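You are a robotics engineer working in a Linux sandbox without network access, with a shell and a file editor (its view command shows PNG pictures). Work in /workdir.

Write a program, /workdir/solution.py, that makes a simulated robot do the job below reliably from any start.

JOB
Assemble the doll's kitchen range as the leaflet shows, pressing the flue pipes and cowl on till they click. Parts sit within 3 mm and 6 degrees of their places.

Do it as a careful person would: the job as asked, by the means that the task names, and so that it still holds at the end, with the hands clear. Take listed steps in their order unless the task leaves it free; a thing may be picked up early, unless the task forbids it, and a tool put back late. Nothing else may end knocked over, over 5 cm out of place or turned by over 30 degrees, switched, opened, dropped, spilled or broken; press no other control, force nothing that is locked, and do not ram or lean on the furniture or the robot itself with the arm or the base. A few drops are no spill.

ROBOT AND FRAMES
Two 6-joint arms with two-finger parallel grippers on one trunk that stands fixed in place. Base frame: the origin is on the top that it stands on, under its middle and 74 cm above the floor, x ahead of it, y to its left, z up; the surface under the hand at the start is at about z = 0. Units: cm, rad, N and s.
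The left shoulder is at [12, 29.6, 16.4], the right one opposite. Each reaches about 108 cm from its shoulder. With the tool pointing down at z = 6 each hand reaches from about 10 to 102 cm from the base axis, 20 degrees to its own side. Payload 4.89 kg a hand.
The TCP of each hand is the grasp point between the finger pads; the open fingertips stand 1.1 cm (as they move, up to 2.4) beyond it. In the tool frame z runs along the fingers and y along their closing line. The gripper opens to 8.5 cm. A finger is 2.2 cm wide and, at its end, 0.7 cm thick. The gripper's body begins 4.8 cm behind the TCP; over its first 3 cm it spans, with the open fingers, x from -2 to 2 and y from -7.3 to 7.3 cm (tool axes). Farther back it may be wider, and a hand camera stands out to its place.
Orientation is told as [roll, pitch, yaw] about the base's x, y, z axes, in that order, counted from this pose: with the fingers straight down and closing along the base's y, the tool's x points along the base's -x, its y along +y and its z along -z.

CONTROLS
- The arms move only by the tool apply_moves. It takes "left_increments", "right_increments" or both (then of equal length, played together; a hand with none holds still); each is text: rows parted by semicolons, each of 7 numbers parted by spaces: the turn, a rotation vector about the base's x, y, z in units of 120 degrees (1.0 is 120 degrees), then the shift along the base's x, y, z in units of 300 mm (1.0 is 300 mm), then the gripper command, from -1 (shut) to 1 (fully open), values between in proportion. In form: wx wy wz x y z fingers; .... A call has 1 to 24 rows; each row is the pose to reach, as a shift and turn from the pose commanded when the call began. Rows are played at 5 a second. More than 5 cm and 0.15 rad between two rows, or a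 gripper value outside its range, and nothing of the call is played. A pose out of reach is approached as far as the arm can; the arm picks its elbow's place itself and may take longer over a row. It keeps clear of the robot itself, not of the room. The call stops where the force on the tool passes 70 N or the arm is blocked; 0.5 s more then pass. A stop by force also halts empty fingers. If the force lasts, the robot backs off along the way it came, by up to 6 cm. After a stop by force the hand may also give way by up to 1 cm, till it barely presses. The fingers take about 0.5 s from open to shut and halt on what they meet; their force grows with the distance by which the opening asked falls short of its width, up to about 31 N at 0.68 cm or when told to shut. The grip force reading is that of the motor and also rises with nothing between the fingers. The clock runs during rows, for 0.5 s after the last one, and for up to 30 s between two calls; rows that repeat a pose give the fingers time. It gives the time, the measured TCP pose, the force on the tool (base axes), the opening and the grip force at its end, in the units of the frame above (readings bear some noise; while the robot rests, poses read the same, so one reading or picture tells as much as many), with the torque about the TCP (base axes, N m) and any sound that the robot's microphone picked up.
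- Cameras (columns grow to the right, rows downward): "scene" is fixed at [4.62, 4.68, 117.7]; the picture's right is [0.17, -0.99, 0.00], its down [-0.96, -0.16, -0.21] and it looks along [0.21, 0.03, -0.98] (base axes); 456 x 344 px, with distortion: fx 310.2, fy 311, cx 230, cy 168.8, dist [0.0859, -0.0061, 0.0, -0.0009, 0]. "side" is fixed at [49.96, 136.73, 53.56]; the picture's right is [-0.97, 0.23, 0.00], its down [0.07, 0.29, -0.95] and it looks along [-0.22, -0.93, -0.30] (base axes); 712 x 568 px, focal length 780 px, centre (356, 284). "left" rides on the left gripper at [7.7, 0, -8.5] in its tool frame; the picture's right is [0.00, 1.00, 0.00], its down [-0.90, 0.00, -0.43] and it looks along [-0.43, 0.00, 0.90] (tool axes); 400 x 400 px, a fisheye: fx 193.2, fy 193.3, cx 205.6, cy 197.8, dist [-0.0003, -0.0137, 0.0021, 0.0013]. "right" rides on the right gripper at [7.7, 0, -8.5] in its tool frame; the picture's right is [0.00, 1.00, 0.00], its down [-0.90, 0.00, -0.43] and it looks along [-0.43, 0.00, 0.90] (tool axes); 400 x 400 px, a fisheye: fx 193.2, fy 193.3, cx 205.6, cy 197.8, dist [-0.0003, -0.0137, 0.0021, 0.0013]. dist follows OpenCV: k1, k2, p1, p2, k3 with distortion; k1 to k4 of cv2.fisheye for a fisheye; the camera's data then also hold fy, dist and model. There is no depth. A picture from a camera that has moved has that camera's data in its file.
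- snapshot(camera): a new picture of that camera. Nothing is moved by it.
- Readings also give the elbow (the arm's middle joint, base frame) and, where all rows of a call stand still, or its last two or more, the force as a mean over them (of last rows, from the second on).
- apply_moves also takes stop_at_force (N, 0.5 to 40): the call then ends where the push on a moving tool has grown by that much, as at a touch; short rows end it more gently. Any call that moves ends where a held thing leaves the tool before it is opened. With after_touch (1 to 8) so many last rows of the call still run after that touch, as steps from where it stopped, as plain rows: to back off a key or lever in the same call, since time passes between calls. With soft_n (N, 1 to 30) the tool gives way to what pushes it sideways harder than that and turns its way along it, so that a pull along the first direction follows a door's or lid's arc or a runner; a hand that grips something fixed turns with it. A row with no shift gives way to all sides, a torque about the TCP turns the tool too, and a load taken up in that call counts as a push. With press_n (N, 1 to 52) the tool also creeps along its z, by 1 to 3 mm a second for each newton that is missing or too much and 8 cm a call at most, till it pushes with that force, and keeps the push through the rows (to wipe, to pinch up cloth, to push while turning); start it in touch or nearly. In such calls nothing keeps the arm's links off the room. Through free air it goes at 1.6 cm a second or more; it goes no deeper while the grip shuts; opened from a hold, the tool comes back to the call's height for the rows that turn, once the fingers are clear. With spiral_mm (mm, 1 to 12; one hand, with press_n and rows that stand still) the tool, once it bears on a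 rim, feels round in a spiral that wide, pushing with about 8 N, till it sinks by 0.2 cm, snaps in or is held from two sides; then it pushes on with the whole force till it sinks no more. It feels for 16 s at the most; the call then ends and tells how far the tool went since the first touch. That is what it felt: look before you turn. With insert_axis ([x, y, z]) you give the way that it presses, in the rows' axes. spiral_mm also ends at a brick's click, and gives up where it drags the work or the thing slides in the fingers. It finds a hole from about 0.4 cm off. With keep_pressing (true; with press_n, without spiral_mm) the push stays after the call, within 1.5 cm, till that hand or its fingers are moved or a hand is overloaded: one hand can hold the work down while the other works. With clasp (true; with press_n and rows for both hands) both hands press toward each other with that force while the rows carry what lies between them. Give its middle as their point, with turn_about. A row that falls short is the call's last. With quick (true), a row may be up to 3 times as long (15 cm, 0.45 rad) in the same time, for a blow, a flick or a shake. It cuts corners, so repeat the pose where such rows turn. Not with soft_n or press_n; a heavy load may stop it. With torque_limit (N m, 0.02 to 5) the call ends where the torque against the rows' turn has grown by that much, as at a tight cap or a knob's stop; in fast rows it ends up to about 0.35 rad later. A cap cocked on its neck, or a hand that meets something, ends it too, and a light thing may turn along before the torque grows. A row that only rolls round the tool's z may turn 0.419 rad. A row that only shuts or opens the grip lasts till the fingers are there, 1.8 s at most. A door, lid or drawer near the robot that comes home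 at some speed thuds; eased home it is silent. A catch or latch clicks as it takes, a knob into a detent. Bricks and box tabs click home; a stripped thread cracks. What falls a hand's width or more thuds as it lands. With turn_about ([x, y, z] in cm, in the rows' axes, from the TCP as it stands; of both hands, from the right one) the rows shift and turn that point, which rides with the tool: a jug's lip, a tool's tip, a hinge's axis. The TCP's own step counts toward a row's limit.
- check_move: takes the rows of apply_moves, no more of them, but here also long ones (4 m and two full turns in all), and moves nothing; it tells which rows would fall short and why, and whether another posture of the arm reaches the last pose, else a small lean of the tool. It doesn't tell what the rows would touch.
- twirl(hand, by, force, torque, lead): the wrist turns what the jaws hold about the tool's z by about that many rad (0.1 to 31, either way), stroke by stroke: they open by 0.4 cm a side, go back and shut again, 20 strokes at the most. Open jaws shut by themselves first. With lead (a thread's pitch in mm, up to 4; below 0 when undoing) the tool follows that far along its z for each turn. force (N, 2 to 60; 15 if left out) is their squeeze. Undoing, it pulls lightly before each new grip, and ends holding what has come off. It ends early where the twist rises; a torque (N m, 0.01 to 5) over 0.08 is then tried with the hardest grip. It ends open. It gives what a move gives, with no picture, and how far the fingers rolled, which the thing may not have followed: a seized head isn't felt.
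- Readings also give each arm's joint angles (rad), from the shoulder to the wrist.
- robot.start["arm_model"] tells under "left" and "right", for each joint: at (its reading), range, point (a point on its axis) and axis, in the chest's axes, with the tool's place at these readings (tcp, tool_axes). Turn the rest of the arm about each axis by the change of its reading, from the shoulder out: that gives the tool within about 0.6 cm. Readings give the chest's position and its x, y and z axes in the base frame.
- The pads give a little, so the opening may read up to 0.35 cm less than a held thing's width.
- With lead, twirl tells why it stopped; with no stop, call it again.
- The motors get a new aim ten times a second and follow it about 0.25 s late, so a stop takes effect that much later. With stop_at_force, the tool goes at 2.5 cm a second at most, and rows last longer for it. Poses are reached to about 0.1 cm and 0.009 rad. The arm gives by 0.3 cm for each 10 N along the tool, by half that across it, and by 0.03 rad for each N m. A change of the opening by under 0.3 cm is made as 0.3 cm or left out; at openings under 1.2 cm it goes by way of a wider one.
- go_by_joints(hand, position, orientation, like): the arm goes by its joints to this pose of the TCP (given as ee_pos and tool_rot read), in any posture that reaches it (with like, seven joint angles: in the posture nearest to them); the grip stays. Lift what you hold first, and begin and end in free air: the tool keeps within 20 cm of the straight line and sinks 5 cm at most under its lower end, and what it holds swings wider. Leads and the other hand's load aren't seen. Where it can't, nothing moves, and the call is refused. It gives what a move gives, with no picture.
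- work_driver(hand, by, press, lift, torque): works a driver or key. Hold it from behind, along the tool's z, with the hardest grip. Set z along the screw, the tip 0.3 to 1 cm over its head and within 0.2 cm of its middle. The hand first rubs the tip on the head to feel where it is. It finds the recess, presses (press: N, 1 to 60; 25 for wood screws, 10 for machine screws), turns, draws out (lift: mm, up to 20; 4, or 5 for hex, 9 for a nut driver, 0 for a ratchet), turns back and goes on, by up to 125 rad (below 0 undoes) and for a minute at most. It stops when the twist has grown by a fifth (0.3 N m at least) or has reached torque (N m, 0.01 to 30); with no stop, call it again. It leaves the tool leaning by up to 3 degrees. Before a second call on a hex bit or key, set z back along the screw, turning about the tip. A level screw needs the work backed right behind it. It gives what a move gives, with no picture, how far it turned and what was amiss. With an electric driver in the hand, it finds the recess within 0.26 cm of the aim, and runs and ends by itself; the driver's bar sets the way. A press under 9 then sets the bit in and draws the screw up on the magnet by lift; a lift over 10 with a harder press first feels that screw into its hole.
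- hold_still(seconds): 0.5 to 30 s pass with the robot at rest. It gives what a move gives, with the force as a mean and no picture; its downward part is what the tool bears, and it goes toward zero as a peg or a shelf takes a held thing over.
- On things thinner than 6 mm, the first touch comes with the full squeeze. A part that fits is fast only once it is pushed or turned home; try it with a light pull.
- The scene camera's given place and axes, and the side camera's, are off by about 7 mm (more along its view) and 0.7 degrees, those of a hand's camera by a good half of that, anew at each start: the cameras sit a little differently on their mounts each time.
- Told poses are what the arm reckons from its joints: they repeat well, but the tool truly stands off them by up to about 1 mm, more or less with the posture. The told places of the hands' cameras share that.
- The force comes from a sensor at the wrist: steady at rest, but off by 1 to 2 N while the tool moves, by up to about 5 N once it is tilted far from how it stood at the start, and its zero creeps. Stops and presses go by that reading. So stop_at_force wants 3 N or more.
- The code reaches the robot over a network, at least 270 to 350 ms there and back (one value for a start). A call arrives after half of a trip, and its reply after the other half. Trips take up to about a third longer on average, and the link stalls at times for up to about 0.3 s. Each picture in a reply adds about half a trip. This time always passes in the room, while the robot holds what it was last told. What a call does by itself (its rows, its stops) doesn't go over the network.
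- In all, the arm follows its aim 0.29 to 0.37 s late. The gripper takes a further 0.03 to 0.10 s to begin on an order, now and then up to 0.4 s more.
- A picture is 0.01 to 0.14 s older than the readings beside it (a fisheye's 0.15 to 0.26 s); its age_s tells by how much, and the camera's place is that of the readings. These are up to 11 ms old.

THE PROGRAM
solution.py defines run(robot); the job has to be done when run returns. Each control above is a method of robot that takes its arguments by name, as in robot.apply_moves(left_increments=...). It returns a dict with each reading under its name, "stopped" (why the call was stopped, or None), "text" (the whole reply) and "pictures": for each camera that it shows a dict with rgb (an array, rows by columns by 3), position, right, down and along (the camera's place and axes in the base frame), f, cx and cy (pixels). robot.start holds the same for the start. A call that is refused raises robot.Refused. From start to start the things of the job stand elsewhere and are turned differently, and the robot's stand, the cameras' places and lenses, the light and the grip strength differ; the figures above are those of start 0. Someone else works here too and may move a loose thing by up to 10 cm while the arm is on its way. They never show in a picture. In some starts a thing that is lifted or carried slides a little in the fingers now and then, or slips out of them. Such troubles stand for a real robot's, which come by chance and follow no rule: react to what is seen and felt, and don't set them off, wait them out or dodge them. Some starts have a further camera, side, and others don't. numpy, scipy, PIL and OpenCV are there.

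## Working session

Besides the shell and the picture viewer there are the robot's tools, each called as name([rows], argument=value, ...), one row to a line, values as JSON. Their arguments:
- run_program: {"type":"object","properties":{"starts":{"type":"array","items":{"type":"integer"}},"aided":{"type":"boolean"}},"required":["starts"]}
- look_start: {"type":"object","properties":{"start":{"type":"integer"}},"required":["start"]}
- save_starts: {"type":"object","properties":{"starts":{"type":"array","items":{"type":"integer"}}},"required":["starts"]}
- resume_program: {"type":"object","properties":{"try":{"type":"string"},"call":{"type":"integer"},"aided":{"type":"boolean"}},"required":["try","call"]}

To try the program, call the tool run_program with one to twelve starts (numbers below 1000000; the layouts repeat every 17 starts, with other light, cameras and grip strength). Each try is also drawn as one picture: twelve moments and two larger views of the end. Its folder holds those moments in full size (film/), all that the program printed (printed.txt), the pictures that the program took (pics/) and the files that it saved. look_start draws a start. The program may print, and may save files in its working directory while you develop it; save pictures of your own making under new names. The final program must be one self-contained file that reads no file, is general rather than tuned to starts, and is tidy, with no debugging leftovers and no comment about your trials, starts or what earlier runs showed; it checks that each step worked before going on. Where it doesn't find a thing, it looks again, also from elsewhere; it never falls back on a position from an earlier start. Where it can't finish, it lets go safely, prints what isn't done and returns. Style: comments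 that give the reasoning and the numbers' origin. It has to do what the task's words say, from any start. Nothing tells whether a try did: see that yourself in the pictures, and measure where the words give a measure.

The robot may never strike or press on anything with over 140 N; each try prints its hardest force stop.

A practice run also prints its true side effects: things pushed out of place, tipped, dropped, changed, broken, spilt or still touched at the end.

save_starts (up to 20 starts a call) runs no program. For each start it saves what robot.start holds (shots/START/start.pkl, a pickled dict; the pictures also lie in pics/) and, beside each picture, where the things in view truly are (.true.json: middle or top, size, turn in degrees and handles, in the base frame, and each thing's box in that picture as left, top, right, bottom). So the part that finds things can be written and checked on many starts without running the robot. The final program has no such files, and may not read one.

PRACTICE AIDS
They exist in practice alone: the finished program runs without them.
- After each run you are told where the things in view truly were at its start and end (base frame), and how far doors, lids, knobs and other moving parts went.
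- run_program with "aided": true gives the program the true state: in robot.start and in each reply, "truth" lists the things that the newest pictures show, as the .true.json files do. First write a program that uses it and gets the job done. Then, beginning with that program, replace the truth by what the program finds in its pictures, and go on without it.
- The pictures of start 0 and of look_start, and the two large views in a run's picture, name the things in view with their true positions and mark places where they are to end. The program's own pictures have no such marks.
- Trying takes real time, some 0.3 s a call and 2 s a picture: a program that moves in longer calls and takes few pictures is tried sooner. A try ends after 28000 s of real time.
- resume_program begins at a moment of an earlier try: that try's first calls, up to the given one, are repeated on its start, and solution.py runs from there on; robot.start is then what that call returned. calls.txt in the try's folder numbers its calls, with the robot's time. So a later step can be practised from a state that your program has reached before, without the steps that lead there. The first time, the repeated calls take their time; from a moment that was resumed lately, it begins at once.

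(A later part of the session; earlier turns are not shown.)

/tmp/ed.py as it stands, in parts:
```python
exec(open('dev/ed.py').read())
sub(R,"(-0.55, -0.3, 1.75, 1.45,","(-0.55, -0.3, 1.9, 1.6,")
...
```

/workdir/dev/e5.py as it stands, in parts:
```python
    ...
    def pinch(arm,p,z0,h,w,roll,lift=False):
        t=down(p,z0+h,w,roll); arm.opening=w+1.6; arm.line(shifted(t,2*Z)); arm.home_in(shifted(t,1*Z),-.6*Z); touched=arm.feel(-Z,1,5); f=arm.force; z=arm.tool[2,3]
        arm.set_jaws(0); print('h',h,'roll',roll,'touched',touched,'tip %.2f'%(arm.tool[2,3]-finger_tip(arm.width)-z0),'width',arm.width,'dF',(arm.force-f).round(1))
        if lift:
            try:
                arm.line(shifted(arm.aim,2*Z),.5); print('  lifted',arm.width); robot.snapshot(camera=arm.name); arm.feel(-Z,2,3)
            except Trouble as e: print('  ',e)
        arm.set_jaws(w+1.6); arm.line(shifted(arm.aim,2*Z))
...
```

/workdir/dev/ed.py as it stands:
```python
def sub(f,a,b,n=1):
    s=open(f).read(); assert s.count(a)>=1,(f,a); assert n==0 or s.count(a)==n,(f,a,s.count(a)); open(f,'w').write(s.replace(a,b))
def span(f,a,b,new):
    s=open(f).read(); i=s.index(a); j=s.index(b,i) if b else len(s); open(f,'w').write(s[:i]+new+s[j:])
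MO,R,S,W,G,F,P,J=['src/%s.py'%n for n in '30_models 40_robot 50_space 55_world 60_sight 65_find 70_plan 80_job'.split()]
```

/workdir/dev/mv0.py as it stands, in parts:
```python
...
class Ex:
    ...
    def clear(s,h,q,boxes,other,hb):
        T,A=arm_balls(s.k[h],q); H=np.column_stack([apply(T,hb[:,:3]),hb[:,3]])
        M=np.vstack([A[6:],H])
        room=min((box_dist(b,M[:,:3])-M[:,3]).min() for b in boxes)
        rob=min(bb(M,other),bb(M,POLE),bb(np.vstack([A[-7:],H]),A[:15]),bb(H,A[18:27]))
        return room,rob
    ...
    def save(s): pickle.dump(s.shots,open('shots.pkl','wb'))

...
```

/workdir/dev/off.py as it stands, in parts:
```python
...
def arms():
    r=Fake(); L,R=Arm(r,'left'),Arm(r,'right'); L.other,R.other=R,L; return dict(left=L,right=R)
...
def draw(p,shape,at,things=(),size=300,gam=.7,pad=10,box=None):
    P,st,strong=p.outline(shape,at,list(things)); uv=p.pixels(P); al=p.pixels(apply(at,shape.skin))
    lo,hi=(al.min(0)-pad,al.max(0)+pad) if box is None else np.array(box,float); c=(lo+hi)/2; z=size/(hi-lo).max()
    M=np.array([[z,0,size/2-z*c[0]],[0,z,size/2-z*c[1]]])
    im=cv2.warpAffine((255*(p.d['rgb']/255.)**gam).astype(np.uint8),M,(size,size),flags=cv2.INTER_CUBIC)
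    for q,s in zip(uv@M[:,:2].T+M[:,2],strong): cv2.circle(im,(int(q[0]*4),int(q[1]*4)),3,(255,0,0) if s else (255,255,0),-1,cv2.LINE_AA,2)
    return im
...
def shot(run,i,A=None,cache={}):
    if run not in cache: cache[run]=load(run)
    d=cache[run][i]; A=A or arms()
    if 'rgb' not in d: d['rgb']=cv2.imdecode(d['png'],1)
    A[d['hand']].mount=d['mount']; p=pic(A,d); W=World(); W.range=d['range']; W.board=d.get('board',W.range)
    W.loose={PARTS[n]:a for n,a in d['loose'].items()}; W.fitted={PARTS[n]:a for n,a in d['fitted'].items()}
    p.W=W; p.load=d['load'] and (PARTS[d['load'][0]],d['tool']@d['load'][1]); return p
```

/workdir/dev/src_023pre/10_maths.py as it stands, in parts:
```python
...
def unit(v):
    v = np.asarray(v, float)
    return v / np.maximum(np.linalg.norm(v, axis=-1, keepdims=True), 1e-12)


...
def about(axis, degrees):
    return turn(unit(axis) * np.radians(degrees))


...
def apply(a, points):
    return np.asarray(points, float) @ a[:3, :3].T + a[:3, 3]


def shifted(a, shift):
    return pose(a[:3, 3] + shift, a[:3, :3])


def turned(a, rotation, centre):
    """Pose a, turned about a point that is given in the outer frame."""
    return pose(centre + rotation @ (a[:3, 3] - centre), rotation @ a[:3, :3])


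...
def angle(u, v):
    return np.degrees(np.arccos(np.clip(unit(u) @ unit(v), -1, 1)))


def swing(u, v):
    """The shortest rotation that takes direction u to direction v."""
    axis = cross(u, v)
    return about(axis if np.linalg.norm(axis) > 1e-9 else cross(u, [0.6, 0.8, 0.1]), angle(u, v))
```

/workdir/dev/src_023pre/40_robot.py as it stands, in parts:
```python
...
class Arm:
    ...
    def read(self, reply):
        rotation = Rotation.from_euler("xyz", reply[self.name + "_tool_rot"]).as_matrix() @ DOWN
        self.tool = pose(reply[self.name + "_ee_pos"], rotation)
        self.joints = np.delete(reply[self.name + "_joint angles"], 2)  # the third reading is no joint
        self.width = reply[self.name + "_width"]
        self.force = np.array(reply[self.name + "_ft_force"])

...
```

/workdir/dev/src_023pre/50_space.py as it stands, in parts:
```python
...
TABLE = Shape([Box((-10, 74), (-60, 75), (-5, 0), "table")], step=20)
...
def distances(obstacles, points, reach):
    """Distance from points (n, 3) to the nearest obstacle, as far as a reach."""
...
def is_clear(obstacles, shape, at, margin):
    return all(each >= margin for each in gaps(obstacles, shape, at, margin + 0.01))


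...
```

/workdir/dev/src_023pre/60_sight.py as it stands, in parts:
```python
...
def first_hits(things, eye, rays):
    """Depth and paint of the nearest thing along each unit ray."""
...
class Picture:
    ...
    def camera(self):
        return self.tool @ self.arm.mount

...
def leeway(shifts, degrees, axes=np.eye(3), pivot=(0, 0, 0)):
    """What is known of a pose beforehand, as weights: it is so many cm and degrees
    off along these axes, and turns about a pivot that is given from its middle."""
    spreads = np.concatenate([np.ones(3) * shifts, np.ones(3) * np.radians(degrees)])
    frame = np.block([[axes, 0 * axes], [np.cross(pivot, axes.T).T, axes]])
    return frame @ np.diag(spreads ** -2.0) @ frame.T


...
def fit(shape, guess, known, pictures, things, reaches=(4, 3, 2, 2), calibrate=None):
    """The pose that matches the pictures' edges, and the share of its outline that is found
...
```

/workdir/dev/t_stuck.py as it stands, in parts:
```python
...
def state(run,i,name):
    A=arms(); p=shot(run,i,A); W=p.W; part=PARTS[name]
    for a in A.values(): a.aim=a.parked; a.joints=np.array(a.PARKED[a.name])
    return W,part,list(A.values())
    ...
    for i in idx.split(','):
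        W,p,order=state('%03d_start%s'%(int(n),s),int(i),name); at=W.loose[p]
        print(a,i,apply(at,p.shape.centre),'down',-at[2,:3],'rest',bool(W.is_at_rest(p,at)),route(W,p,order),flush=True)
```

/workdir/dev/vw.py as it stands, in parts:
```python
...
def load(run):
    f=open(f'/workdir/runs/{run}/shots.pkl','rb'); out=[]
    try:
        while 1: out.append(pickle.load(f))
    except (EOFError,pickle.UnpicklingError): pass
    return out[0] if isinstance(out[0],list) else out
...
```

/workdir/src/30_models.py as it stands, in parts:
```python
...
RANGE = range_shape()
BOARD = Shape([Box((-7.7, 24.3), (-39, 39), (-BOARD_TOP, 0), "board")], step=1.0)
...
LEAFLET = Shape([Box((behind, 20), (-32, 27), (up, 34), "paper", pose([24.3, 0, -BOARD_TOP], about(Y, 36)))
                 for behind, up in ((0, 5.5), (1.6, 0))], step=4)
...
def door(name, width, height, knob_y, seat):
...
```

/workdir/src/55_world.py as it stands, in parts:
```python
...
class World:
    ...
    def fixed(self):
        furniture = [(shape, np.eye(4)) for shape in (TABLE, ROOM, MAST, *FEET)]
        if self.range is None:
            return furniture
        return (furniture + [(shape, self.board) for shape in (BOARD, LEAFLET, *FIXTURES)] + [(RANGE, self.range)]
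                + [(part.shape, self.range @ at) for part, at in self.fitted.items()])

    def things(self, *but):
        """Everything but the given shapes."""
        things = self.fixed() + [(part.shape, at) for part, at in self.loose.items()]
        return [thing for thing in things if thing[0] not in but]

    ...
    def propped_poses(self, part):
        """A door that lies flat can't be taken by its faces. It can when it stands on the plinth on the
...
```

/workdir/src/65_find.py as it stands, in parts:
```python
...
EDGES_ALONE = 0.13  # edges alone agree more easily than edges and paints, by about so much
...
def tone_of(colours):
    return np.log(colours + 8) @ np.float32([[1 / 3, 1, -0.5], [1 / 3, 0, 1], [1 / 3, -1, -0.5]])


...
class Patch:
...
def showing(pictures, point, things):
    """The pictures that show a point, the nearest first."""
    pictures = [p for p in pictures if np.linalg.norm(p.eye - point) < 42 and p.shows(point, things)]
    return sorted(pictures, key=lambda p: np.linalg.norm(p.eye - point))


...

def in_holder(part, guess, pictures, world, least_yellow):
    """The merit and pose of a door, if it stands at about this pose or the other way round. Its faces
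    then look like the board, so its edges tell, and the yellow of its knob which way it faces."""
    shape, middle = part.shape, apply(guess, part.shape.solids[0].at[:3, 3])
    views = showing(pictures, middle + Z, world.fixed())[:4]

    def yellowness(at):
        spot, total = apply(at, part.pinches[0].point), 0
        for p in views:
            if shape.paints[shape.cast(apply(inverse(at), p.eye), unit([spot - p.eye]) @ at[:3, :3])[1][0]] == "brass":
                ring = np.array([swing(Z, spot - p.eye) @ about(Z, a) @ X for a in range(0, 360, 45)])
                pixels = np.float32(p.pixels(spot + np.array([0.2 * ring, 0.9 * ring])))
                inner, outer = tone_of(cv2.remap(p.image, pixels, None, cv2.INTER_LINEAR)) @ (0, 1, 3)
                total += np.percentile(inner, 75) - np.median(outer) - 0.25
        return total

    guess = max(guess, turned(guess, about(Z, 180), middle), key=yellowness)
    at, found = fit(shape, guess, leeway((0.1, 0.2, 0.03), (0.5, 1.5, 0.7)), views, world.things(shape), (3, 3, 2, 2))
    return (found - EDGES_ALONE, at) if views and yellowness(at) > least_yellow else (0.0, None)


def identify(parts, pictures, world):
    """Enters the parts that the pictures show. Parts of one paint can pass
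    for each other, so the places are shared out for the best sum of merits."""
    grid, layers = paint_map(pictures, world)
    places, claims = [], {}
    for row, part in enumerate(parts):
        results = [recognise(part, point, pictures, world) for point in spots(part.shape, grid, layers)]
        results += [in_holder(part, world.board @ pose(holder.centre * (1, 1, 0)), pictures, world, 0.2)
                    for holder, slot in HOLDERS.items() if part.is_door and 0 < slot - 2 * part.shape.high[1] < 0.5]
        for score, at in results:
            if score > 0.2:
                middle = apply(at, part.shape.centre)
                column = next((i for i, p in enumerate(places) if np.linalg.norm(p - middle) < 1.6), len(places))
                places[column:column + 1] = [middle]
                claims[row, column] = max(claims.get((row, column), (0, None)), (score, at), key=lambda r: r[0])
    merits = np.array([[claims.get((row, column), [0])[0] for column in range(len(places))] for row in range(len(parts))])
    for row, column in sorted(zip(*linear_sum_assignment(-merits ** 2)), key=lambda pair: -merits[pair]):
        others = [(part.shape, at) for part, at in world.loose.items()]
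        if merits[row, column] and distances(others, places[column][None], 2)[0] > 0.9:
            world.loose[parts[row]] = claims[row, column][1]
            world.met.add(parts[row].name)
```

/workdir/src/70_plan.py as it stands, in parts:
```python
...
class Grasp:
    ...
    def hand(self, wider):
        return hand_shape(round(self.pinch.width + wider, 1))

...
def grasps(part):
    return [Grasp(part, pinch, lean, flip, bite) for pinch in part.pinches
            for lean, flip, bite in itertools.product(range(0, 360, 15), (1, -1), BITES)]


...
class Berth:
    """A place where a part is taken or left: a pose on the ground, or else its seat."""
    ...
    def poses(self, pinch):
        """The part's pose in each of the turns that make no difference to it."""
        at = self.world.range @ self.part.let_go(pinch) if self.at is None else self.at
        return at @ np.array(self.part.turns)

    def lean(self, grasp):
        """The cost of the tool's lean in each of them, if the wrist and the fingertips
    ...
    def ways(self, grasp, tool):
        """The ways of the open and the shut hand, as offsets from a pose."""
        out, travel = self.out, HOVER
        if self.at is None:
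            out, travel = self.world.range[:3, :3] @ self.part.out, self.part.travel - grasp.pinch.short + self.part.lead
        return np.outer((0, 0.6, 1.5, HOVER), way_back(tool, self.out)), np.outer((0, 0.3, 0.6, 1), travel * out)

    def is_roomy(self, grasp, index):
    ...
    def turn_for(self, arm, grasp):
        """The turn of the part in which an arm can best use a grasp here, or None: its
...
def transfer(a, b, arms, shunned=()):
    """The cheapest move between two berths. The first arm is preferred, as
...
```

```bash
cd /workdir && cat > /tmp/d2.py <<'E'
__name__='x'
exec(open('dev/t_stuck.py').read())
from collections import Counter
def why(W,p,order):
    b=Berth(p,W,W.loose[p]); c=Counter()
    for g in grasps(p):
        k=[x is g.pinch for x in p.pinches].index(True)
        if not np.isfinite(b.lean(g).min()): c[k,'lean']+=1; continue
        if not g.fits: c[k,'fits']+=1; continue
        for index in np.flatnonzero(np.isfinite(b.lean(g))):
            at=b.poses(g.pinch)[index]; tool=at@g.tool
            if not b.is_roomy(g,index):
                names={id(q.shape):q.name for q in K}; names.update({id(BOARD):'board',id(TABLE):'table',id(RANGE):'range',id(LEAFLET):'leaflet'})
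                hit=[names.get(id(t[0]),'fix') for t in b.fixed+b.loose+[(p.plain.shape,at)] if any(not is_clear([t],h,shifted(tool,o),.3 if t[0] in [q.shape for q in W.loose if q is not p] else .08) for way,h in zip(b.ways(g,tool),(g.hand(g.pinch.room),)) for o in way)]
                c[k,'room',tuple(hit)]+=1
            elif not any(b.turn_for(a,g) for a in order): c[k,'arm']+=1
            else: c[k,'OK']+=1
    return {k:v for k,v in c.items() if k[1]!='lean'}
if __name__=='x' and len(sys.argv)>1:
  for a in sys.argv[1:]:
    r,i,name=a.split(':'); n,s=r.split('/'); W,p,order=state('%03d_start%s'%(int(n),s),int(i),name); print(a,why(W,p,order))
    print('   near',[(q.name,(apply(at,q.shape.centre)-apply(W.loose[p],p.shape.centre)).round(1)) for q,at in W.loose.items() if np.linalg.norm(apply(at,q.shape.centre)-apply(W.loose[p],p.shape.centre))<12 and q is not p])
    for at in W.propped_poses(p): print('   propped',apply(at,p.shape.centre),is_clear(Berth(p,W,W.loose[p]).loose,p.shape,at,.5),bool(transfer(Berth(p,W,at),Berth(p,W),order)),bool(transfer(Berth(p,W,W.loose[p]),Berth(p,W,at),order)))
E
./py /tmp/d2.py "23/212:342:oven door" "23/212:348:oven door" "23/212:373:oven door" "23/202:156:fire door" "23/210:126:fire door"
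```

```text
23/212:342:oven door {}
   near [('fire door', array([ 1.5, 11.5, -0.2]))]
   propped [ 27.524 -20.195   5.379] True False False
   propped [22.837 -5.791  5.379] True False False
23/212:348:oven door {(1, 'arm'): 8, (1, 'OK'): 75, (1, 'room', ('board',)): 3, (2, 'arm'): 4, (2, 'OK'): 60, (2, 'room', ('board',)): 2}
   near []
   propped [ 27.524 -20.195   5.379] True False False
   propped [22.837 -5.791  5.379] True False True
23/212:373:oven door {}
   near []
   propped [ 27.524 -20.195   5.379] True False False
   propped [22.837 -5.791  5.379] True False False
23/202:156:fire door {(0, 'fits'): 40, (0, 'room', ('table', 'board', 'range', 'grate', 'loaf tin', 'coal', 'ash pan', 'long pipe')): 1, (0, 'room', ('range', 'grate', 'loaf tin', 'coal', 'ash pan', 'long pipe')): 1, (0, 'room', ('range', 'grate', 'loaf tin', 'long pipe')): 1, (0, 'room', ('range', 'grate', 'long pipe')): 1, (0, 'room', ('range', 'long pipe')): 2, (0, 'room', ('long pipe',)): 15, (0, 'room', ('table', 'board', 'fix', 'long pipe')): 1}
   near [('long pipe', array([-0.3, -2. ,  0.1]))]
   propped [ 27.609 -10.143   4.002] True True False
   propped [22.909  4.146  4.002] True False False
23/210:126:fire door {}
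   near []
   propped [27.554 -0.08   4.002] True True False
   propped [22.858 14.21   4.002] True True False
```

```bash
cd /workdir && for s in 200 204 206 208; do grep -nE "can't be taken|FAILED" runs/023_start$s/log.txt | cut -c1-110 | head -8; echo; done; grep -nE "can't be taken|FAILED|shove" runs/020_start80/log.txt | head -3 | cut -c1-100;  grep -nE "shove|FAILED" runs/023_start203/log.txt | cut -c1-100 | awk 'NR%5==1' | head -12; grep -nE "shove|FAILED" runs/023_start207/log.txt | cut -c1-100 | head -2
```

```text
159:1269 p161 c644 FAILED loaf tin Stuck('the loaf tin was not found')
186:1395 p174 c711 trouble the coal can't be taken
220:1641 p209 c832 trouble the coal can't be taken
223:1661 p211 c838 trouble the coal can't be taken
224:1661 p211 c838 FAILED coal Stuck("the coal can't be taken")

18: 205 p30 c118 trouble the grate can't be taken
21: 241 p32 c124 trouble the grate can't be taken
24: 278 p34 c130 trouble the grate can't be taken
25: 278 p34 c130 FAILED grate Stuck("the grate can't be taken")
154:1370 p101 c696 FAILED coal Trouble('the left arm fell short')
671:3649 p270 c2025 FAILED ash pan Trouble('the ash pan did not go in')
879:4768 p369 c2652 FAILED fire door Trouble('no free way was found for the right arm')

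141:1046 p140 c542 trouble the loaf tin can't be taken
142:1046 p140 c542 FAILED loaf tin Stuck("the loaf tin can't be taken")

15: 193 p28 c112 trouble the grate can't be taken
18: 222 p30 c118 trouble the grate can't be taken
23: 242 p33 c127 trouble the grate can't be taken
24: 242 p33 c127 FAILED grate Stuck("the grate can't be taken")
121:1268 p98 c648 FAILED coal Trouble('the coal did not stay in its place')
257:2167 p153 c1124 FAILED ash pan Trouble('the fingers met something on their way to the ash pan')
385:3033 p230 c1601 trouble the fire door can't be taken
414:3330 p254 c1699 FAILED fire door Trouble('no free way was found for the right arm')

56: 427 p32 c257 FAILED grate Trouble('stopped in row 2 (right hand): the force on the tool passed i
852:2219 p123 c1523 FAILED coal Trouble('the left arm fell short')
1060:3310 p221 c2136 FAILED hob Stuck('the hob was not found')
114: 694 p69 c375 shove cowl -0.02 False (0.02 2.47 0.03) (-0.20 -1.40 0.10)
143: 977 p86 c514 shove cowl -0.13 False (0.00 2.46 0.05) (0.50 -1.10 -1.00)
168:1214 p101 c636 shove cowl 0.03 False (-0.01 2.50 0.12) (0.00 -2.60 1.90)
193:1397 p115 c731 FAILED cowl Trouble('the held thing left the tool')
291:2167 p162 c1061 shove kettle -0.15 False (-0.02 -2.53 0.00) (0.40 1.20 -1.20)
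316:2536 p177 c1170 shove kettle -0.14 False (0.03 2.50 0.00) (-0.20 -0.10 -1.20)
341:2800 p192 c1280 shove kettle -0.14 False (0.02 2.47 0.01) (0.50 -0.10 -0.90)
15: 226 p28 c119 shove hob -0.17 False (1.69 6.25 0.09) (-0.10 -0.90 0.00)
20: 268 p31 c140 shove hob -0.26 True (0.33 -0.03 0.01) (1.90 -0.40 2.30)
```

```bash
cd /workdir && cat > /tmp/d1.py <<'E'
exec(open('dev/off.py').read())
ims=[]
for run,name,idx in [('023_start200','coal',(173,174)),('023_start204','grate',(31,32)),('023_start206','loaf tin',(139,140)),('023_start208','grate',(29,30)),('023_start203','cowl',(69,)),('023_start203','kettle',(162,177)),('023_start207','hob',(28,))]:
    D=load(run); A=arms()
    for i in idx:
        p=shot(run,i,A,{run:D}); part=PARTS[name]; at=p.W.loose.get(part); t=p.d['truth'][TRUE[name]]
        print(run,i,t['centre'],t['tilt'],t['yaw'],'est',apply(at,part.shape.centre),'up',at[:3,2],'range',p.W.range[:3,3])
        ims.append(draw(p,part.shape,at,p.W.things(part.shape),size=260,pad=30))
while len(ims)%4: ims.append(ims[0]*0)
from PIL import Image
Image.fromarray(np.vstack([np.hstack(ims[k:k+4]) for k in range(0,len(ims),4)])).save('/tmp/a.png')
E
./py /tmp/d1.py; ./py /tmp/d2.py 23/200:174:coal 23/204:32:grate "23/206:140:loaf tin" 23/208:30:grate 23/203:69:cowl 23/203:162:kettle 23/203:177:kettle 2>&1 | cut -c1-900
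```

```text
023_start200 173 [25.0, 6.4, 7.5] 73 -27.0 est [25.434  5.677  6.64 ] up [-0. -0.  1.] range [25.177  1.978  0.9  ]
023_start200 174 [25.0, 6.4, 7.5] 73 -27.0 est [25.434  5.677  6.64 ] up [-0. -0.  1.] range [25.177  1.978  0.9  ]
023_start204 31 [25.4, 10.4, 5.8] 123 -6.0 est [25.376 10.403  5.743] up [-0.094 -0.841 -0.532] range [25.195  7.015  0.9  ]
023_start204 32 [25.4, 10.4, 5.8] 123 -6.0 est [25.376 10.403  5.743] up [-0.094 -0.841 -0.532] range [25.195  7.015  0.9  ]
023_start206 139 [24.7, 4.1, 5.3] 87 164.0 est [25.193  4.618  7.5  ] up [0. 0. 1.] range [25.191  7.018  0.9  ]
023_start206 140 [24.7, 4.1, 5.3] 87 164.0 est [24.655  3.263  3.297] up [-0.238 -0.94   0.244] range [25.191  7.018  0.9  ]
023_start208 29 [24.8, 11.7, 6.9] 84 -11.0 est [24.859 11.709  6.873] up [-0.013 -0.994  0.111] range [25.156  7.044  0.9  ]
023_start208 30 [24.8, 11.7, 6.9] 84 -11.0 est [24.859 11.709  6.873] up [-0.013 -0.994  0.111] range [25.156  7.044  0.9  ]
023_start203 69 [50.3, 3.8, 1.2] 134 64.0 est [50.366  3.756  1.125] up [ 0.582 -0.423 -0.694] range [25.173  6.991  0.9  ]
023_start203 162 [39.6, 9.8, 2.3] 90 89.0 est [39.711  9.78   2.209] up [-0.999  0.012 -0.031] range [25.17   6.975  0.9  ]
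023_start203 177 [39.5, 8.6, 2.3] 90 89.0 est [39.632  8.581  2.213] up [-0.999  0.017 -0.027] range [25.17   6.975  0.9  ]
023_start207 28 [33.9, 14.1, 1.6] 169 -62.0 est [33.94  14.086  1.528] up [-0.176 -0.094 -0.98 ] range [25.17   7.037  0.9  ]
23/200:174:coal {(0, 'room', ('range', 'grate')): 3024}
   near []
23/204:32:grate {(0, 'fits'): 210, (1, 'room', ('range',)): 304, (1, 'room', ('range', 'ash pan')): 4, (2, 'room', ('range',)): 392}
   near []
23/206:140:loaf tin {(0, 'room', ('range',)): 4, (2, 'room', ('range',)): 89, (2, 'room', ('range', 'grate')): 1, (3, 'room', ('range', 'hob')): 4, (3, 'room', ('range',)): 28, (3, 'room', ('range', 'grate')): 68}
   near [('lid', array([ 0.9, -9.4, -1.4]))]
23/208:30:grate {(0, 'fits'): 212, (0, 'room', ('range', 'grate')): 16, (1, 'room', ('range',)): 308, (2, 'room', ('range',)): 499, (2, 'room', ('range', 'long pipe')): 5}
   near []
23/203:69:cowl {(0, 'room', ('table', 'board', 'leaflet')): 8, (0, 'room', ('board', 'leaflet')): 40, (0, 'room', ('leaflet',)): 8}
   near [('kettle', array([-7.3, -6.4,  1.8]))]
23/203:162:kettle {(2, 'room', ('board',)): 8, (3, 'fits'): 26, (3, 'room', ('board',)): 16, (3, 'room', ('board', 'range', 'hob')): 10}
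   near []
23/203:177:kettle {(2, 'room', ('board',)): 9, (2, 'room', ('board', 'hob')): 1, (3, 'fits'): 26, (3, 'room', ('board',)): 19, (3, 'room', ('board', 'range')): 6, (3, 'room', ('board', 'hob')): 1}
   near []
```

View /tmp/a.png

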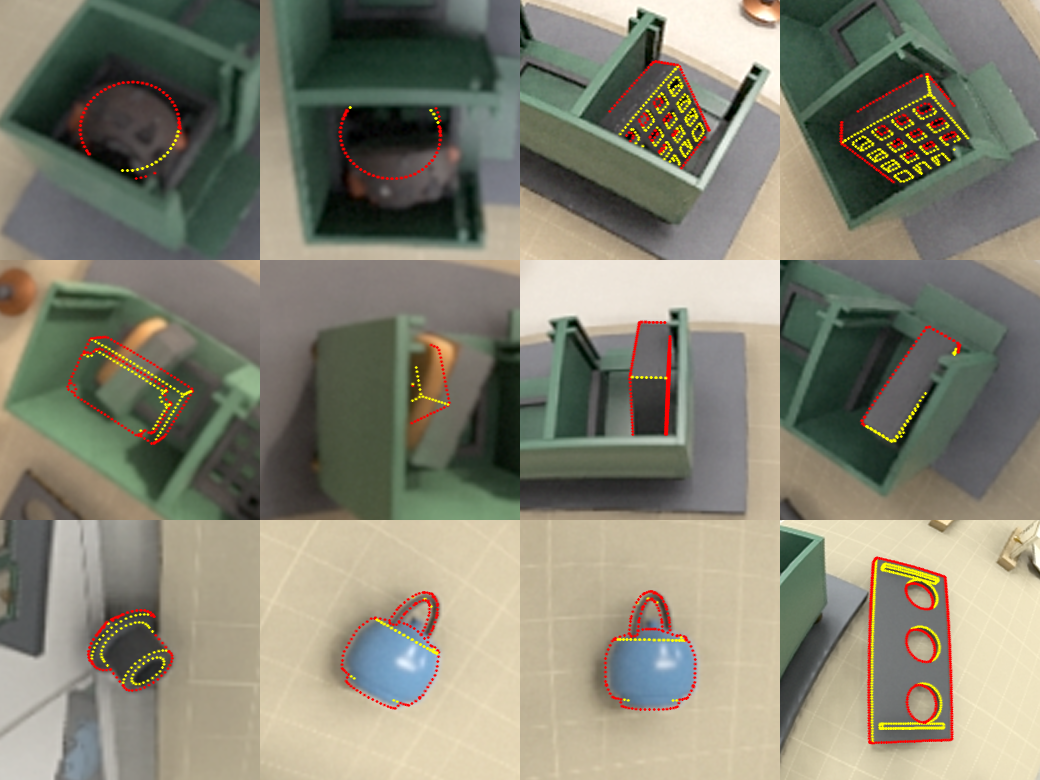

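```bash
cd /workdir && cp -r src dev/src_023 && cat > /tmp/e1.py <<'E'
exec(open('dev/ed.py').read())
s=open(F).read()
old=s[s.index("def in_holder("):s.index("def identify(")]
new='''def yellowness(door, at, pictures, things=()):
    """How much yellower than the ring about it a door's knob is, where it would be seen."""
    spot, total = apply(at, door.pinches[0].point), 0
    for p in pictures:
        if first_hits([(door.shape, at), *things], p.eye, unit([spot - p.eye]))[1][0] == "brass":
            ring = np.array([swing(Z, spot - p.eye) @ about(Z, a) @ X for a in range(0, 360, 45)])
            pixels = np.float32(p.pixels(spot + np.array([0.2 * ring, 0.9 * ring])))
            inner, outer = tone_of(cv2.remap(p.image, pixels, None, cv2.INTER_LINEAR)) @ (0, 1, 3)
            total += np.percentile(inner, 75) - np.median(outer) - 0.25
    return total


def pattern(door, at, pictures, things):
    """How well it agrees with a pose that a door's front has a pattern and its back is plain."""
    plate, total = door.shape.solids[0], 0
    grid = np.array(list(itertools.product([0], *[np.linspace(-0.8, 0.8, 25)] * 2))) * plate.half
    for p in pictures:
        facing = -unit(p.eye - apply(at, plate.at[:3, 3])) @ at[:3, 0]
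        points = apply(at @ plate.at, grid - np.sign(facing) * plate.half * X)
        depths = first_hits([*things, (p.hand, p.tool)], p.eye, unit(points - p.eye))[0]
        seen = ndimage.binary_erosion((depths > np.linalg.norm(points - p.eye, axis=1)).reshape(25, 25), iterations=2, border_value=1)
        if abs(facing) > 0.3 and seen.mean() > 0.2:
            tone = tone_of(cv2.remap(p.image, np.float32(p.pixels(points)).reshape(25, 25, 2), None, cv2.INTER_LINEAR))
            busy = np.linalg.norm(tone - ndimage.median_filter(tone, (7, 7, 1)), axis=-1)[seen].mean()
            BUSY.append((round(facing,2),round(seen.mean(),2),round(busy,3)))
            total += np.sign(facing) * seen.mean() * np.clip(np.log(busy / 0.03), -0.7, 0.7)
    return total


def faced(door, at, pictures, things):
    """A door's plate fits four ways round. Its knob and its pattern tell which is right, and the knob can't be in anything."""
    middle = apply(at, door.shape.solids[0].at[:3, 3])
    ways = [at] + [turned(at, about(axis, 180), middle) for axis in at[:3, :3].T]
    return max(ways, key=lambda way: yellowness(door, way, pictures, things) + pattern(door, way, pictures, things)
               + min(0, distances(things, apply(way, door.pinches[0].point)[None], 1)[0] - 0.2) + 0.25 * (way is at))


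def in_holder(part, guess, pictures, world, least_yellow):
    """The merit and pose of a door, if it stands at about this pose or the other way round. Its faces
    then look like the board, so its edges tell, and the yellow of its knob which way it faces."""
    shape, middle = part.shape, apply(guess, part.shape.solids[0].at[:3, 3])
    views = showing(pictures, middle + Z, world.fixed())[:4]
    guess = max(guess, turned(guess, about(Z, 180), middle), key=lambda at: yellowness(part, at, views))
    at, found = fit(shape, guess, leeway((0.1, 0.2, 0.03), (0.5, 1.5, 0.7)), views, world.things(shape), (3, 3, 2, 2))
    return (found - EDGES_ALONE, at) if views and yellowness(part, at, views) > least_yellow else (0.0, None)


'''
open(F,'w').write(s.replace(old,new))
E
./py /tmp/e1.py; grep -n "def first_hits" -A16 src/*.py | head -30; grep -n "def turned" -A4 src/10_maths.py
cat > /tmp/d3.py <<'E'
exec(open('dev/off.py').read())
BUSY=[]
import re
ims=[]
for run in sys.argv[1:]:
    n,s=run.split('/'); run='%03d_start%s'%(int(n),s); D=load(run); A=arms(); o=[]
    for i,d in enumerate(D[:-1]):
        tag=d['tag']
        if not('inspect' in tag or 'check' in tag) or tag.split('<')[0]!='look' and 'look' not in tag: continue
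        nx=D[i+1]
        p=shot(run,i,A,{run:D})
        for name in ('oven door','fire door'):
            part=PARTS[name]
            at=nx['loose'].get(name)
            if at is None and name in nx['fitted']: at=nx['range']@nx['fitted'][name]
            if at is None: continue
            c=apply(at,part.shape.centre); uv=p.pixels(c)
            if np.linalg.norm(c-p.eye)>23 or np.abs(uv-200).max()>45 or angle(c-p.eye,p.camera[:3,2] if hasattr(p,'camera') else c-p.eye)>8: continue
            th=p.W.things(part.shape); BUSY.clear(); pt=pattern(part,at,[p],th); b=list(BUSY); y=yellowness(part,at,[p],th); f=faced(part,at,[p],th)
            o.append('%d %s %s y%.2f%s'%(i,name[0],b,y,'' if f is at else ' FLIP'))
            if f is not at or name[0]=='o' and len(ims)<3: 
                im=draw(p,part.shape,at,th,size=200,pad=15); cv2.putText(im,'%s/%d'%(s,i),(2,12),0,.45,(0,0,255)); ims.append(im)
    print(run,' | '.join(o).replace('np.float64','').replace('np.float32',''))
ims=ims[:30]
while len(ims)%6: ims.append(ims[0]*0)
from PIL import Image
Image.fromarray(np.vstack([np.hstack(ims[k:k+6]) for k in range(0,len(ims),6)])).save('/tmp/a.png')
E
./py /tmp/d3.py 22/105 22/110 23/202 23/210 2>&1 | sed 's/((/(/g; s/))/)/g; s/), (/ /g' | cut -c1-1500
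```

```text
src/60_sight.py:6:def first_hits(things, eye, rays):
src/60_sight.py-7-    """Depth and paint of the nearest thing along each unit ray."""
src/60_sight.py-8-    depths, paints = np.full(len(rays), np.inf), np.full(len(rays), "", dtype="U8")
src/60_sight.py-9-    for shape, at in things:
src/60_sight.py-10-        ahead = apply(at, shape.centre) - eye
src/60_sight.py-11-        near = np.flatnonzero(ahead @ ahead - np.maximum(rays @ ahead, 0) ** 2 < shape.radius ** 2)
src/60_sight.py-12-        if len(near):
src/60_sight.py-13-            depth, member = shape.cast(apply(inverse(at), eye), rays[near] @ at[:3, :3])
src/60_sight.py-14-            nearer = depth < depths[near]
src/60_sight.py-15-            depths[near[nearer]], paints[near[nearer]] = depth[nearer], shape.paints[member[nearer]]
src/60_sight.py-16-    return depths, paints
src/60_sight.py-17-
src/60_sight.py-18-
src/60_sight.py-19-class Picture:
src/60_sight.py-20-    """A new picture of a hand's camera, with the robot as it stood."""
src/60_sight.py-21-
src/60_sight.py-22-    def __init__(self, arm):
60:def turned(a, rotation, centre):
61-    """Pose a, turned about a point that is given in the outer frame."""
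62-    return pose(centre + rotation @ (a[:3, 3] - centre), rotation @ a[:3, :3])
63-
64-
022_start105 
022_start110 
023_start202 
023_start210 
Traceback (most recent call last):
  File "/tmp/d3.py", line 27, in <module>
    Image.fromarray(np.vstack([np.hstack(ims[k:k+6]) for k in range(0,len(ims),6)]).save('/tmp/a.png')
                    ~~~~~~~~~^^^^^^^^^^^^^^^^^^^^^^^^^^^^^^^^^^^^^^^^^^^^^^^^^^^^^^
ValueError: need at least one array to concatenate
```

View /tmp/a.png

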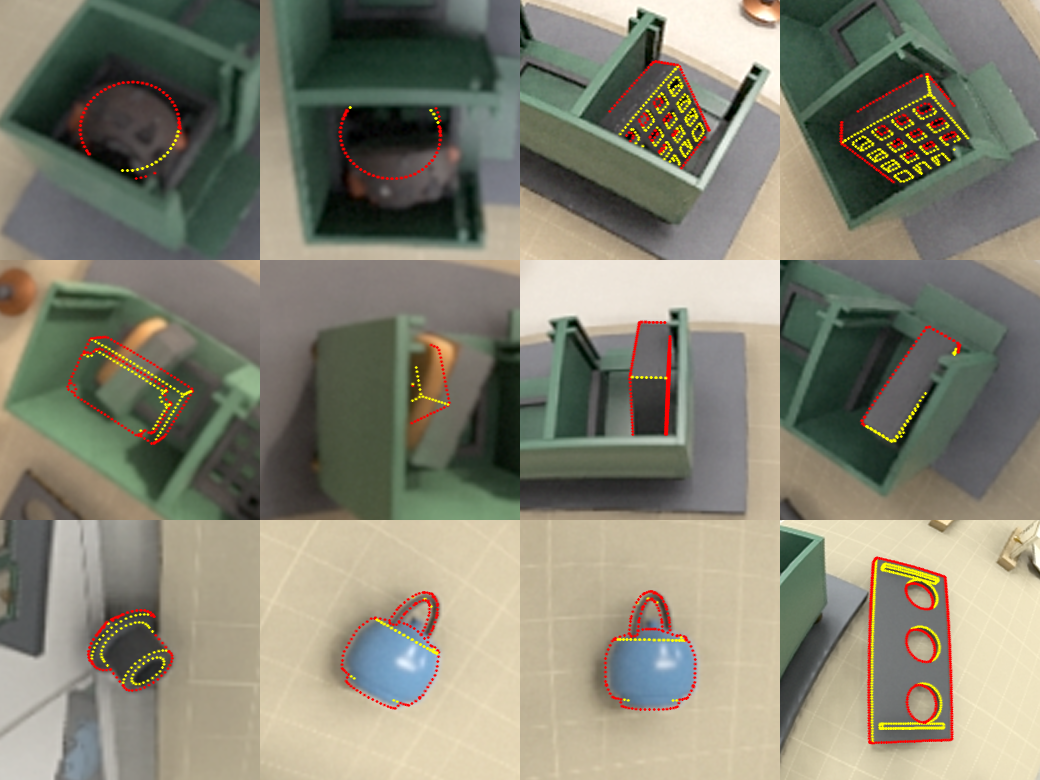

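```bash
cd /workdir && cat src/60_sight.py | sed -n 19,75p; ./py - <<'E'
exec(open('dev/off.py').read())
D=load('023_start202'); print([d['tag'] for d in D[118:126]])
E
```

```text
class Picture:
    """A new picture of a hand's camera, with the robot as it stood."""

    def __init__(self, arm):
        data = arm.robot.snapshot(camera=arm.name)["pictures"][arm.name]
        self.arm, self.tool = arm, arm.tool
        self.hand = hand_shape(round(arm.width, 1))
        self.robot = np.vstack([arm.balls(arm.tool, WIDE)[:32], arm.other.balls(arm.other.tool, WIDE), POLE[3:]])
        self.focal, self.centre = np.array([data["f"], data["fy"]]), np.array([data["cx"], data["cy"]])
        self.lens = [*np.array(data["dist"])[::-1], 1.0]
        self.image = cv2.GaussianBlur(data["rgb"].astype(np.float32), (0, 0), 0.6)
        self.grain = 1 + 3 * np.median(np.linalg.norm(np.diff(self.image[60:220, 80:320], axis=0), axis=2))
        self.paints = None  # worked out when parts are sought in it

    @property
    def camera(self):
        return self.tool @ self.arm.mount

    @property
    def eye(self):
        return self.camera[:3, 3]

    def pixels(self, points):
        local = apply(inverse(self.camera), points)
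        radius = np.maximum(np.hypot(local[..., 0], local[..., 1]), 1e-9)
        off_axis = np.arctan2(radius, local[..., 2])
        scale = off_axis * np.polyval(self.lens, off_axis ** 2) / radius
        return local[..., :2] * scale[..., None] * self.focal + self.centre

    def rays(self, pixels):
        flat = (pixels - self.centre) / self.focal
        off_axis = radius = np.maximum(np.linalg.norm(flat, axis=1), 1e-9)
        for _ in range(3):
            off_axis = radius / np.polyval(self.lens, off_axis ** 2)
        return np.column_stack([flat * (np.sin(off_axis) / radius)[:, None], np.cos(off_axis)]) @ self.camera[:3, :3].T

    def in_field(self, pixels):
        """Within the lens's circle, and above the rows that the hand's body fills."""
        return (np.linalg.norm(pixels - self.centre, axis=-1) < 200) & np.all((pixels > 4) & (pixels < [395, 330]), axis=-1)

    def behind_arms(self, rays, depths):
        ahead = self.robot[:, :3] - self.eye
        along = rays @ ahead.T
        return np.any((along > 0) & (along < depths[:, None])
                      & ((ahead ** 2).sum(axis=1) - along ** 2 < self.robot[:, 3] ** 2), axis=1)

    def shows(self, point, things):
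        rays, depths = unit([point - self.eye]), np.array([np.linalg.norm(point - self.eye)])
        return (self.in_field(self.pixels(point)) and not self.behind_arms(rays, depths)[0]
                and first_hits([*things, (self.hand, self.tool)], self.eye, rays)[0][0] > depths[0] - 1)

    def outline(self, shape, at, things):
        """The edge points that should be seen: where they are, the step of one pixel
        across each edge, and how plain it is: 0 a crease, 1 a change of paint, 2 the silhouette."""
        points, tangents = shape.edges(apply(inverse(at), self.eye))
        kept = np.abs(shape.distance(points)) < 0.02
        points, tangents = apply(at, points[kept]), tangents[kept] @ at[:3, :3].T
['take<fit_part<_quick<run', 'measure_load<set_down<fit_part<_quick', 'look<inspect<find<fit_part', 'take<fit_part<_quick<run', 'measure_load<ease_in<insert<fit_part', 'measure_load<ease_in<insert<fit_part', 'look<check<settle_in<fit_part', 'look<check<settle_in<fit_part']
```

```bash
cd /workdir && sed -i "s/            if np.linalg.norm(c-p.eye)>23 or .*/            if np.linalg.norm(c-p.eye)>24 or angle(c-p.eye,p.tool[:3,2])>9: continue/" /tmp/d3.py && ./py /tmp/d3.py 22/105 22/110 23/202 23/210 2>&1 | sed 's/((/(/g; s/))/)/g; s/), (/ /g' | cut -c1-1700
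```

```text
022_start105 54 o [(-0.38 0.76 0.008)] y0.00 | 58 o [(0.62 1.0 0.086)] y1.16 | 59 o [] y1.31 | 60 f [(-0.99 1.0 0.002)] y0.00 | 63 f [(-0.49 1.0 0.005)] y0.00 | 66 f [(0.62 1.0 0.15)] y1.15 | 67 f [] y0.77 | 117 o [] y0.00 | 132 o [] y0.00 | 134 o [] y0.00
022_start110 
023_start202 83 o [(-0.38 0.76 0.011)] y0.00 | 85 o [(0.61 1.0 0.092)] y-0.05 | 86 o [] y-0.13 | 87 o [(-0.37 1.0 0.025)] y0.00 | 88 o [(0.35 1.0 0.06)] y-0.06 | 106 o [(-0.37 0.23 0.15)] y0.00 FLIP | 109 o [(-0.9 1.0 0.095)] y0.00 FLIP | 110 o [(0.9 1.0 0.089)] y0.93 | 111 o [(-0.91 1.0 0.065)] y0.00 FLIP | 112 o [(-0.91 1.0 0.074)] y0.00 FLIP | 113 o [(-0.89 1.0 0.057)] y0.00 FLIP | 114 o [(-0.92 1.0 0.089)] y0.00 FLIP | 115 o [(-0.89 1.0 0.056)] y0.00 FLIP | 116 o [(-0.91 1.0 0.089)] y0.00 FLIP | 117 o [(-0.89 1.0 0.068)] y0.00 FLIP | 120 o [(-0.4 1.0 0.037)] y0.00 FLIP | 124 o [(0.62 1.0 0.02)] y-0.23 FLIP | 125 o [] y-0.16 | 126 f [(-0.9 1.0 0.005)] y0.00 | 128 f [] y-0.24 | 129 f [(-0.49 1.0 0.008)] y0.00 | 130 f [(-0.95 1.0 0.007)] y0.00 | 133 f [(-0.52 1.0 0.008)] y0.00 | 135 f [(0.62 1.0 0.127)] y0.03 | 136 f [] y-0.31 FLIP | 137 f [(-0.37 1.0 0.069)] y0.00 FLIP | 138 f [(0.35 0.88 0.045)] y-0.08 | 142 f [(-0.91 1.0 0.086)] y0.00 FLIP | 143 f [(-0.91 1.0 0.106)] y0.00 FLIP | 146 f [(0.91 1.0 0.057)] y-0.02 | 147 f [(0.91 1.0 0.098)] y0.47 | 148 f [(0.91 1.0 0.093)] y0.74 | 151 f [(0.92 1.0 0.063)] y0.05 | 153 f [] y0.00 | 155 f [(0.89 0.72 0.144)] y0.86 | 157 f [(0.91 1.0 0.011)] y-0.25 FLIP | 159 f [(0.91 0.72 0.145)] y0.96 | 161 f [(0.9 1.0 0.011)] y-0.25 FLIP | 163 f [(0.92 0.72 0.13)] y0.86 | 165 f [(0.91 1.0 0.011)] y-0.24 FLIP | 167 f [(0.91 0.71 0.149)] y0.82 | 169 f [(0.9 1.0 0.011)] y-0.24 FLIP | 171 f [(0.91 0.72 0.143)] y0.85 | 173 f [(0.9 1.0 0.011)] y-0.24 FLIP | 175 f [(0.92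 0.73 0.134)] y0.70 | 177 f [(0.91 1.0 0.012)] y-0.23 FLIP | 179 f [(0.91 0.72 0.144)] y0.66 | 181 f [(0.9 1.0 0.011)] y-0.25 FLIP | 183 f [(0.91 0.72 0.133)] y0.82 | 185 f [(0.9
023_start210 93 o [(-0.38 0.76 0.014)] y0.00 | 95 o [(0.61 1.0 0.085)] y-0.03 | 96 o [] y-0.07 | 97 o [(-0.37 1.0 0.029)] y0.00 | 100 o [(-0.85 1.0 0.02)] y0.00 | 101 o [(-0.79 1.0 0.01)] y0.00 | 102 o [(-0.86 1.0 0.01)] y0.00 | 105 o [(-0.93 1.0 0.009)] y0.00 | 108 o [(-0.34 1.0 0.01)] y0.00 | 110 o [(0.61 1.0 0.117)] y-0.11 | 111 o [] y-0.12 | 112 o [(-0.37 1.0 0.046)] y0.00 FLIP | 113 o [(0.44 1.0 0.092)] y1.24 | 114 o [] y1.30 | 117 o [(-0.38 1.0 0.01)] y0.00 | 120 o [(0.62 1.0 0.068)] y1.18 | 121 o [] y1.54 | 122 f [(-0.89 1.0 0.005)] y0.00 | 124 f [(-0.82 1.0 0.031)] y0.00 | 127 f [(-0.93 1.0 0.012)] y0.00 | 129 f [(-0.9 1.0 0.114)] y0.00 FLIP | 131 f [(-0.9 1.0 0.011)] y0.00 | 133 f [(-0.9 1.0 0.115)] y0.00 FLIP | 135 f [(-0.9 1.0 0.012)] y0.00 | 138 f [(-0.91 1.0 0.012)] y0.00 | 140 f [(-0.9 1.0 0.115)] y0.00 FLIP | 142 f [(-0.9 1.0 0.012)] y0.00 | 145 f [(-0.9 1.0 0.011)] y0.00 | 147 f [(-0.91 1.0 0.105)] y0.00 FLIP | 149 f [(-0.9 1.0 0.012)] y0.00 | 151 f [(-0.9 1.0 0.118)] y0.00 FLIP | 153 f [(-0.9 1.0 0.012)] y0.00 | 156 f [(-0.9 1.0 0.012)] y0.00 | 158 f [(-0.9 1.0 0.114)] y0.00 FLIP | 160 f [(-0.9 1.0 0.012)] y0.00 | 162 f [(-0.9 1.0 0.113)] y0.00 FLIP | 164 f [(-0.9 1.0 0.012)] y0.00 | 167 f [(-0.9 1.0 0.012)] y0.00 | 169 f [(-0.9 1.0 0.117)] y0.00 FLIP | 171 f [(-0.9 1.0 0.012)] y0.00 | 174 f [(-0.9 1.0 0.012)] y0.00
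```

View /tmp/a.png

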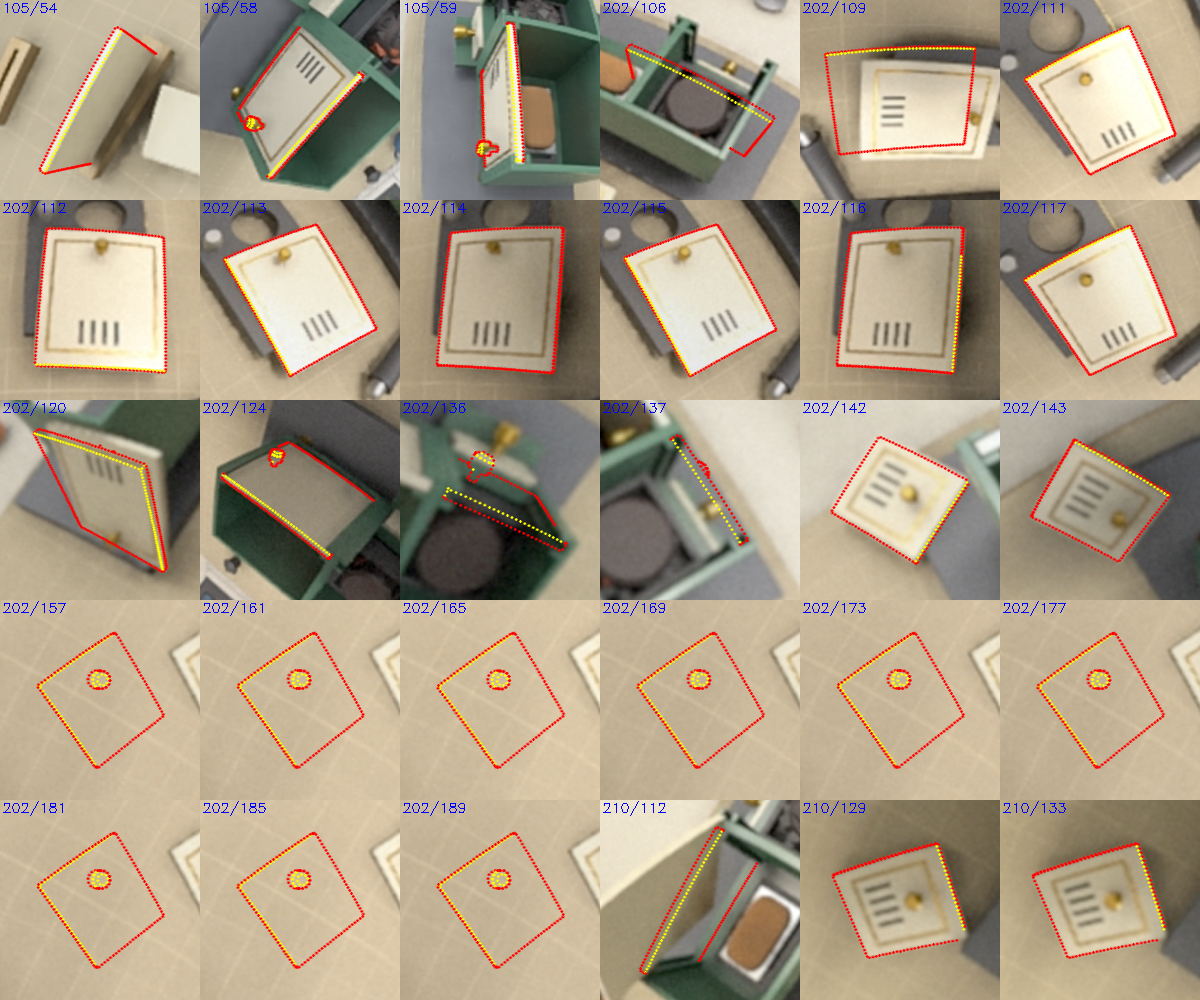

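```bash
cd /workdir && grep "shove fire" runs/023_start202/log.txt runs/023_start210/log.txt | cut -c1-130 | awk 'NR%4==1'; grep -n "def feel" -A32 src/40_robot.py; cat dev/ed.py
```

```text
runs/023_start202/log.txt:1939 p156 c969 shove fire door -0.37 False (4.62 4.57 0.03) (1.10 -0.60 -0.10)
runs/023_start202/log.txt:2166 p172 c1073 shove fire door -0.36 False (4.65 4.54 -0.05) (0.90 -0.10 0.10)
runs/023_start202/log.txt:2385 p188 c1177 shove fire door -0.41 False (4.57 4.59 -0.02) (0.90 -0.50 0.10)
runs/023_start210/log.txt:1841 p134 c935 shove fire door -0.41 False (3.20 5.58 -0.01) (-1.60 -1.40 0.10)
runs/023_start210/log.txt:2041 p148 c1029 shove fire door -0.45 False (3.26 5.55 -0.02) (-0.70 -1.00 0.20)
runs/023_start210/log.txt:2249 p163 c1128 shove fire door -0.44 False (3.25 5.65 -0.01) (-1.80 -2.10 -0.60)
runs/023_start210/log.txt:2429 p176 c1217 shove fire door -0.38 False (3.21 5.62 -0.04) (-1.40 -1.00 -0.50)
250:    def feel(self, direction, distance, force=4, slow=(0, 0.6)):
251-        """Moves until it touches, and tells whether it did. A stop comes 0.3 s late, so on
252-        the first and last stretch that are to be slow, rows of 1 mm keep the overshoot at 5 N."""
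253-        stops = [0.0]
254-        while stops[-1] < distance:
255-            stops.append(min(distance, stops[-1] + (0.1 if not slow[0] <= stops[-1] <= distance - slow[1] - 0.4 else 0.4)))
256-        return self.play([shifted(self.aim, direction * stop) for stop in stops[1:] + stops[-1:]], stop_at_force=force)
257-
258-    def set_jaws(self, opening):
259-        self.opening = float(np.clip(opening, 0, WIDE))
260-        self.play([self.aim] * 2)
261-
262-
def sub(f,a,b,n=1):
    s=open(f).read(); assert s.count(a)>=1,(f,a); assert n==0 or s.count(a)==n,(f,a,s.count(a)); open(f,'w').write(s.replace(a,b))
def span(f,a,b,new):
    s=open(f).read(); i=s.index(a); j=s.index(b,i) if b else len(s); open(f,'w').write(s[:i]+new+s[j:])
MO,R,S,W,G,F,P,J=['src/%s.py'%n for n in '30_models 40_robot 50_space 55_world 60_sight 65_find 70_plan 80_job'.split()]
```

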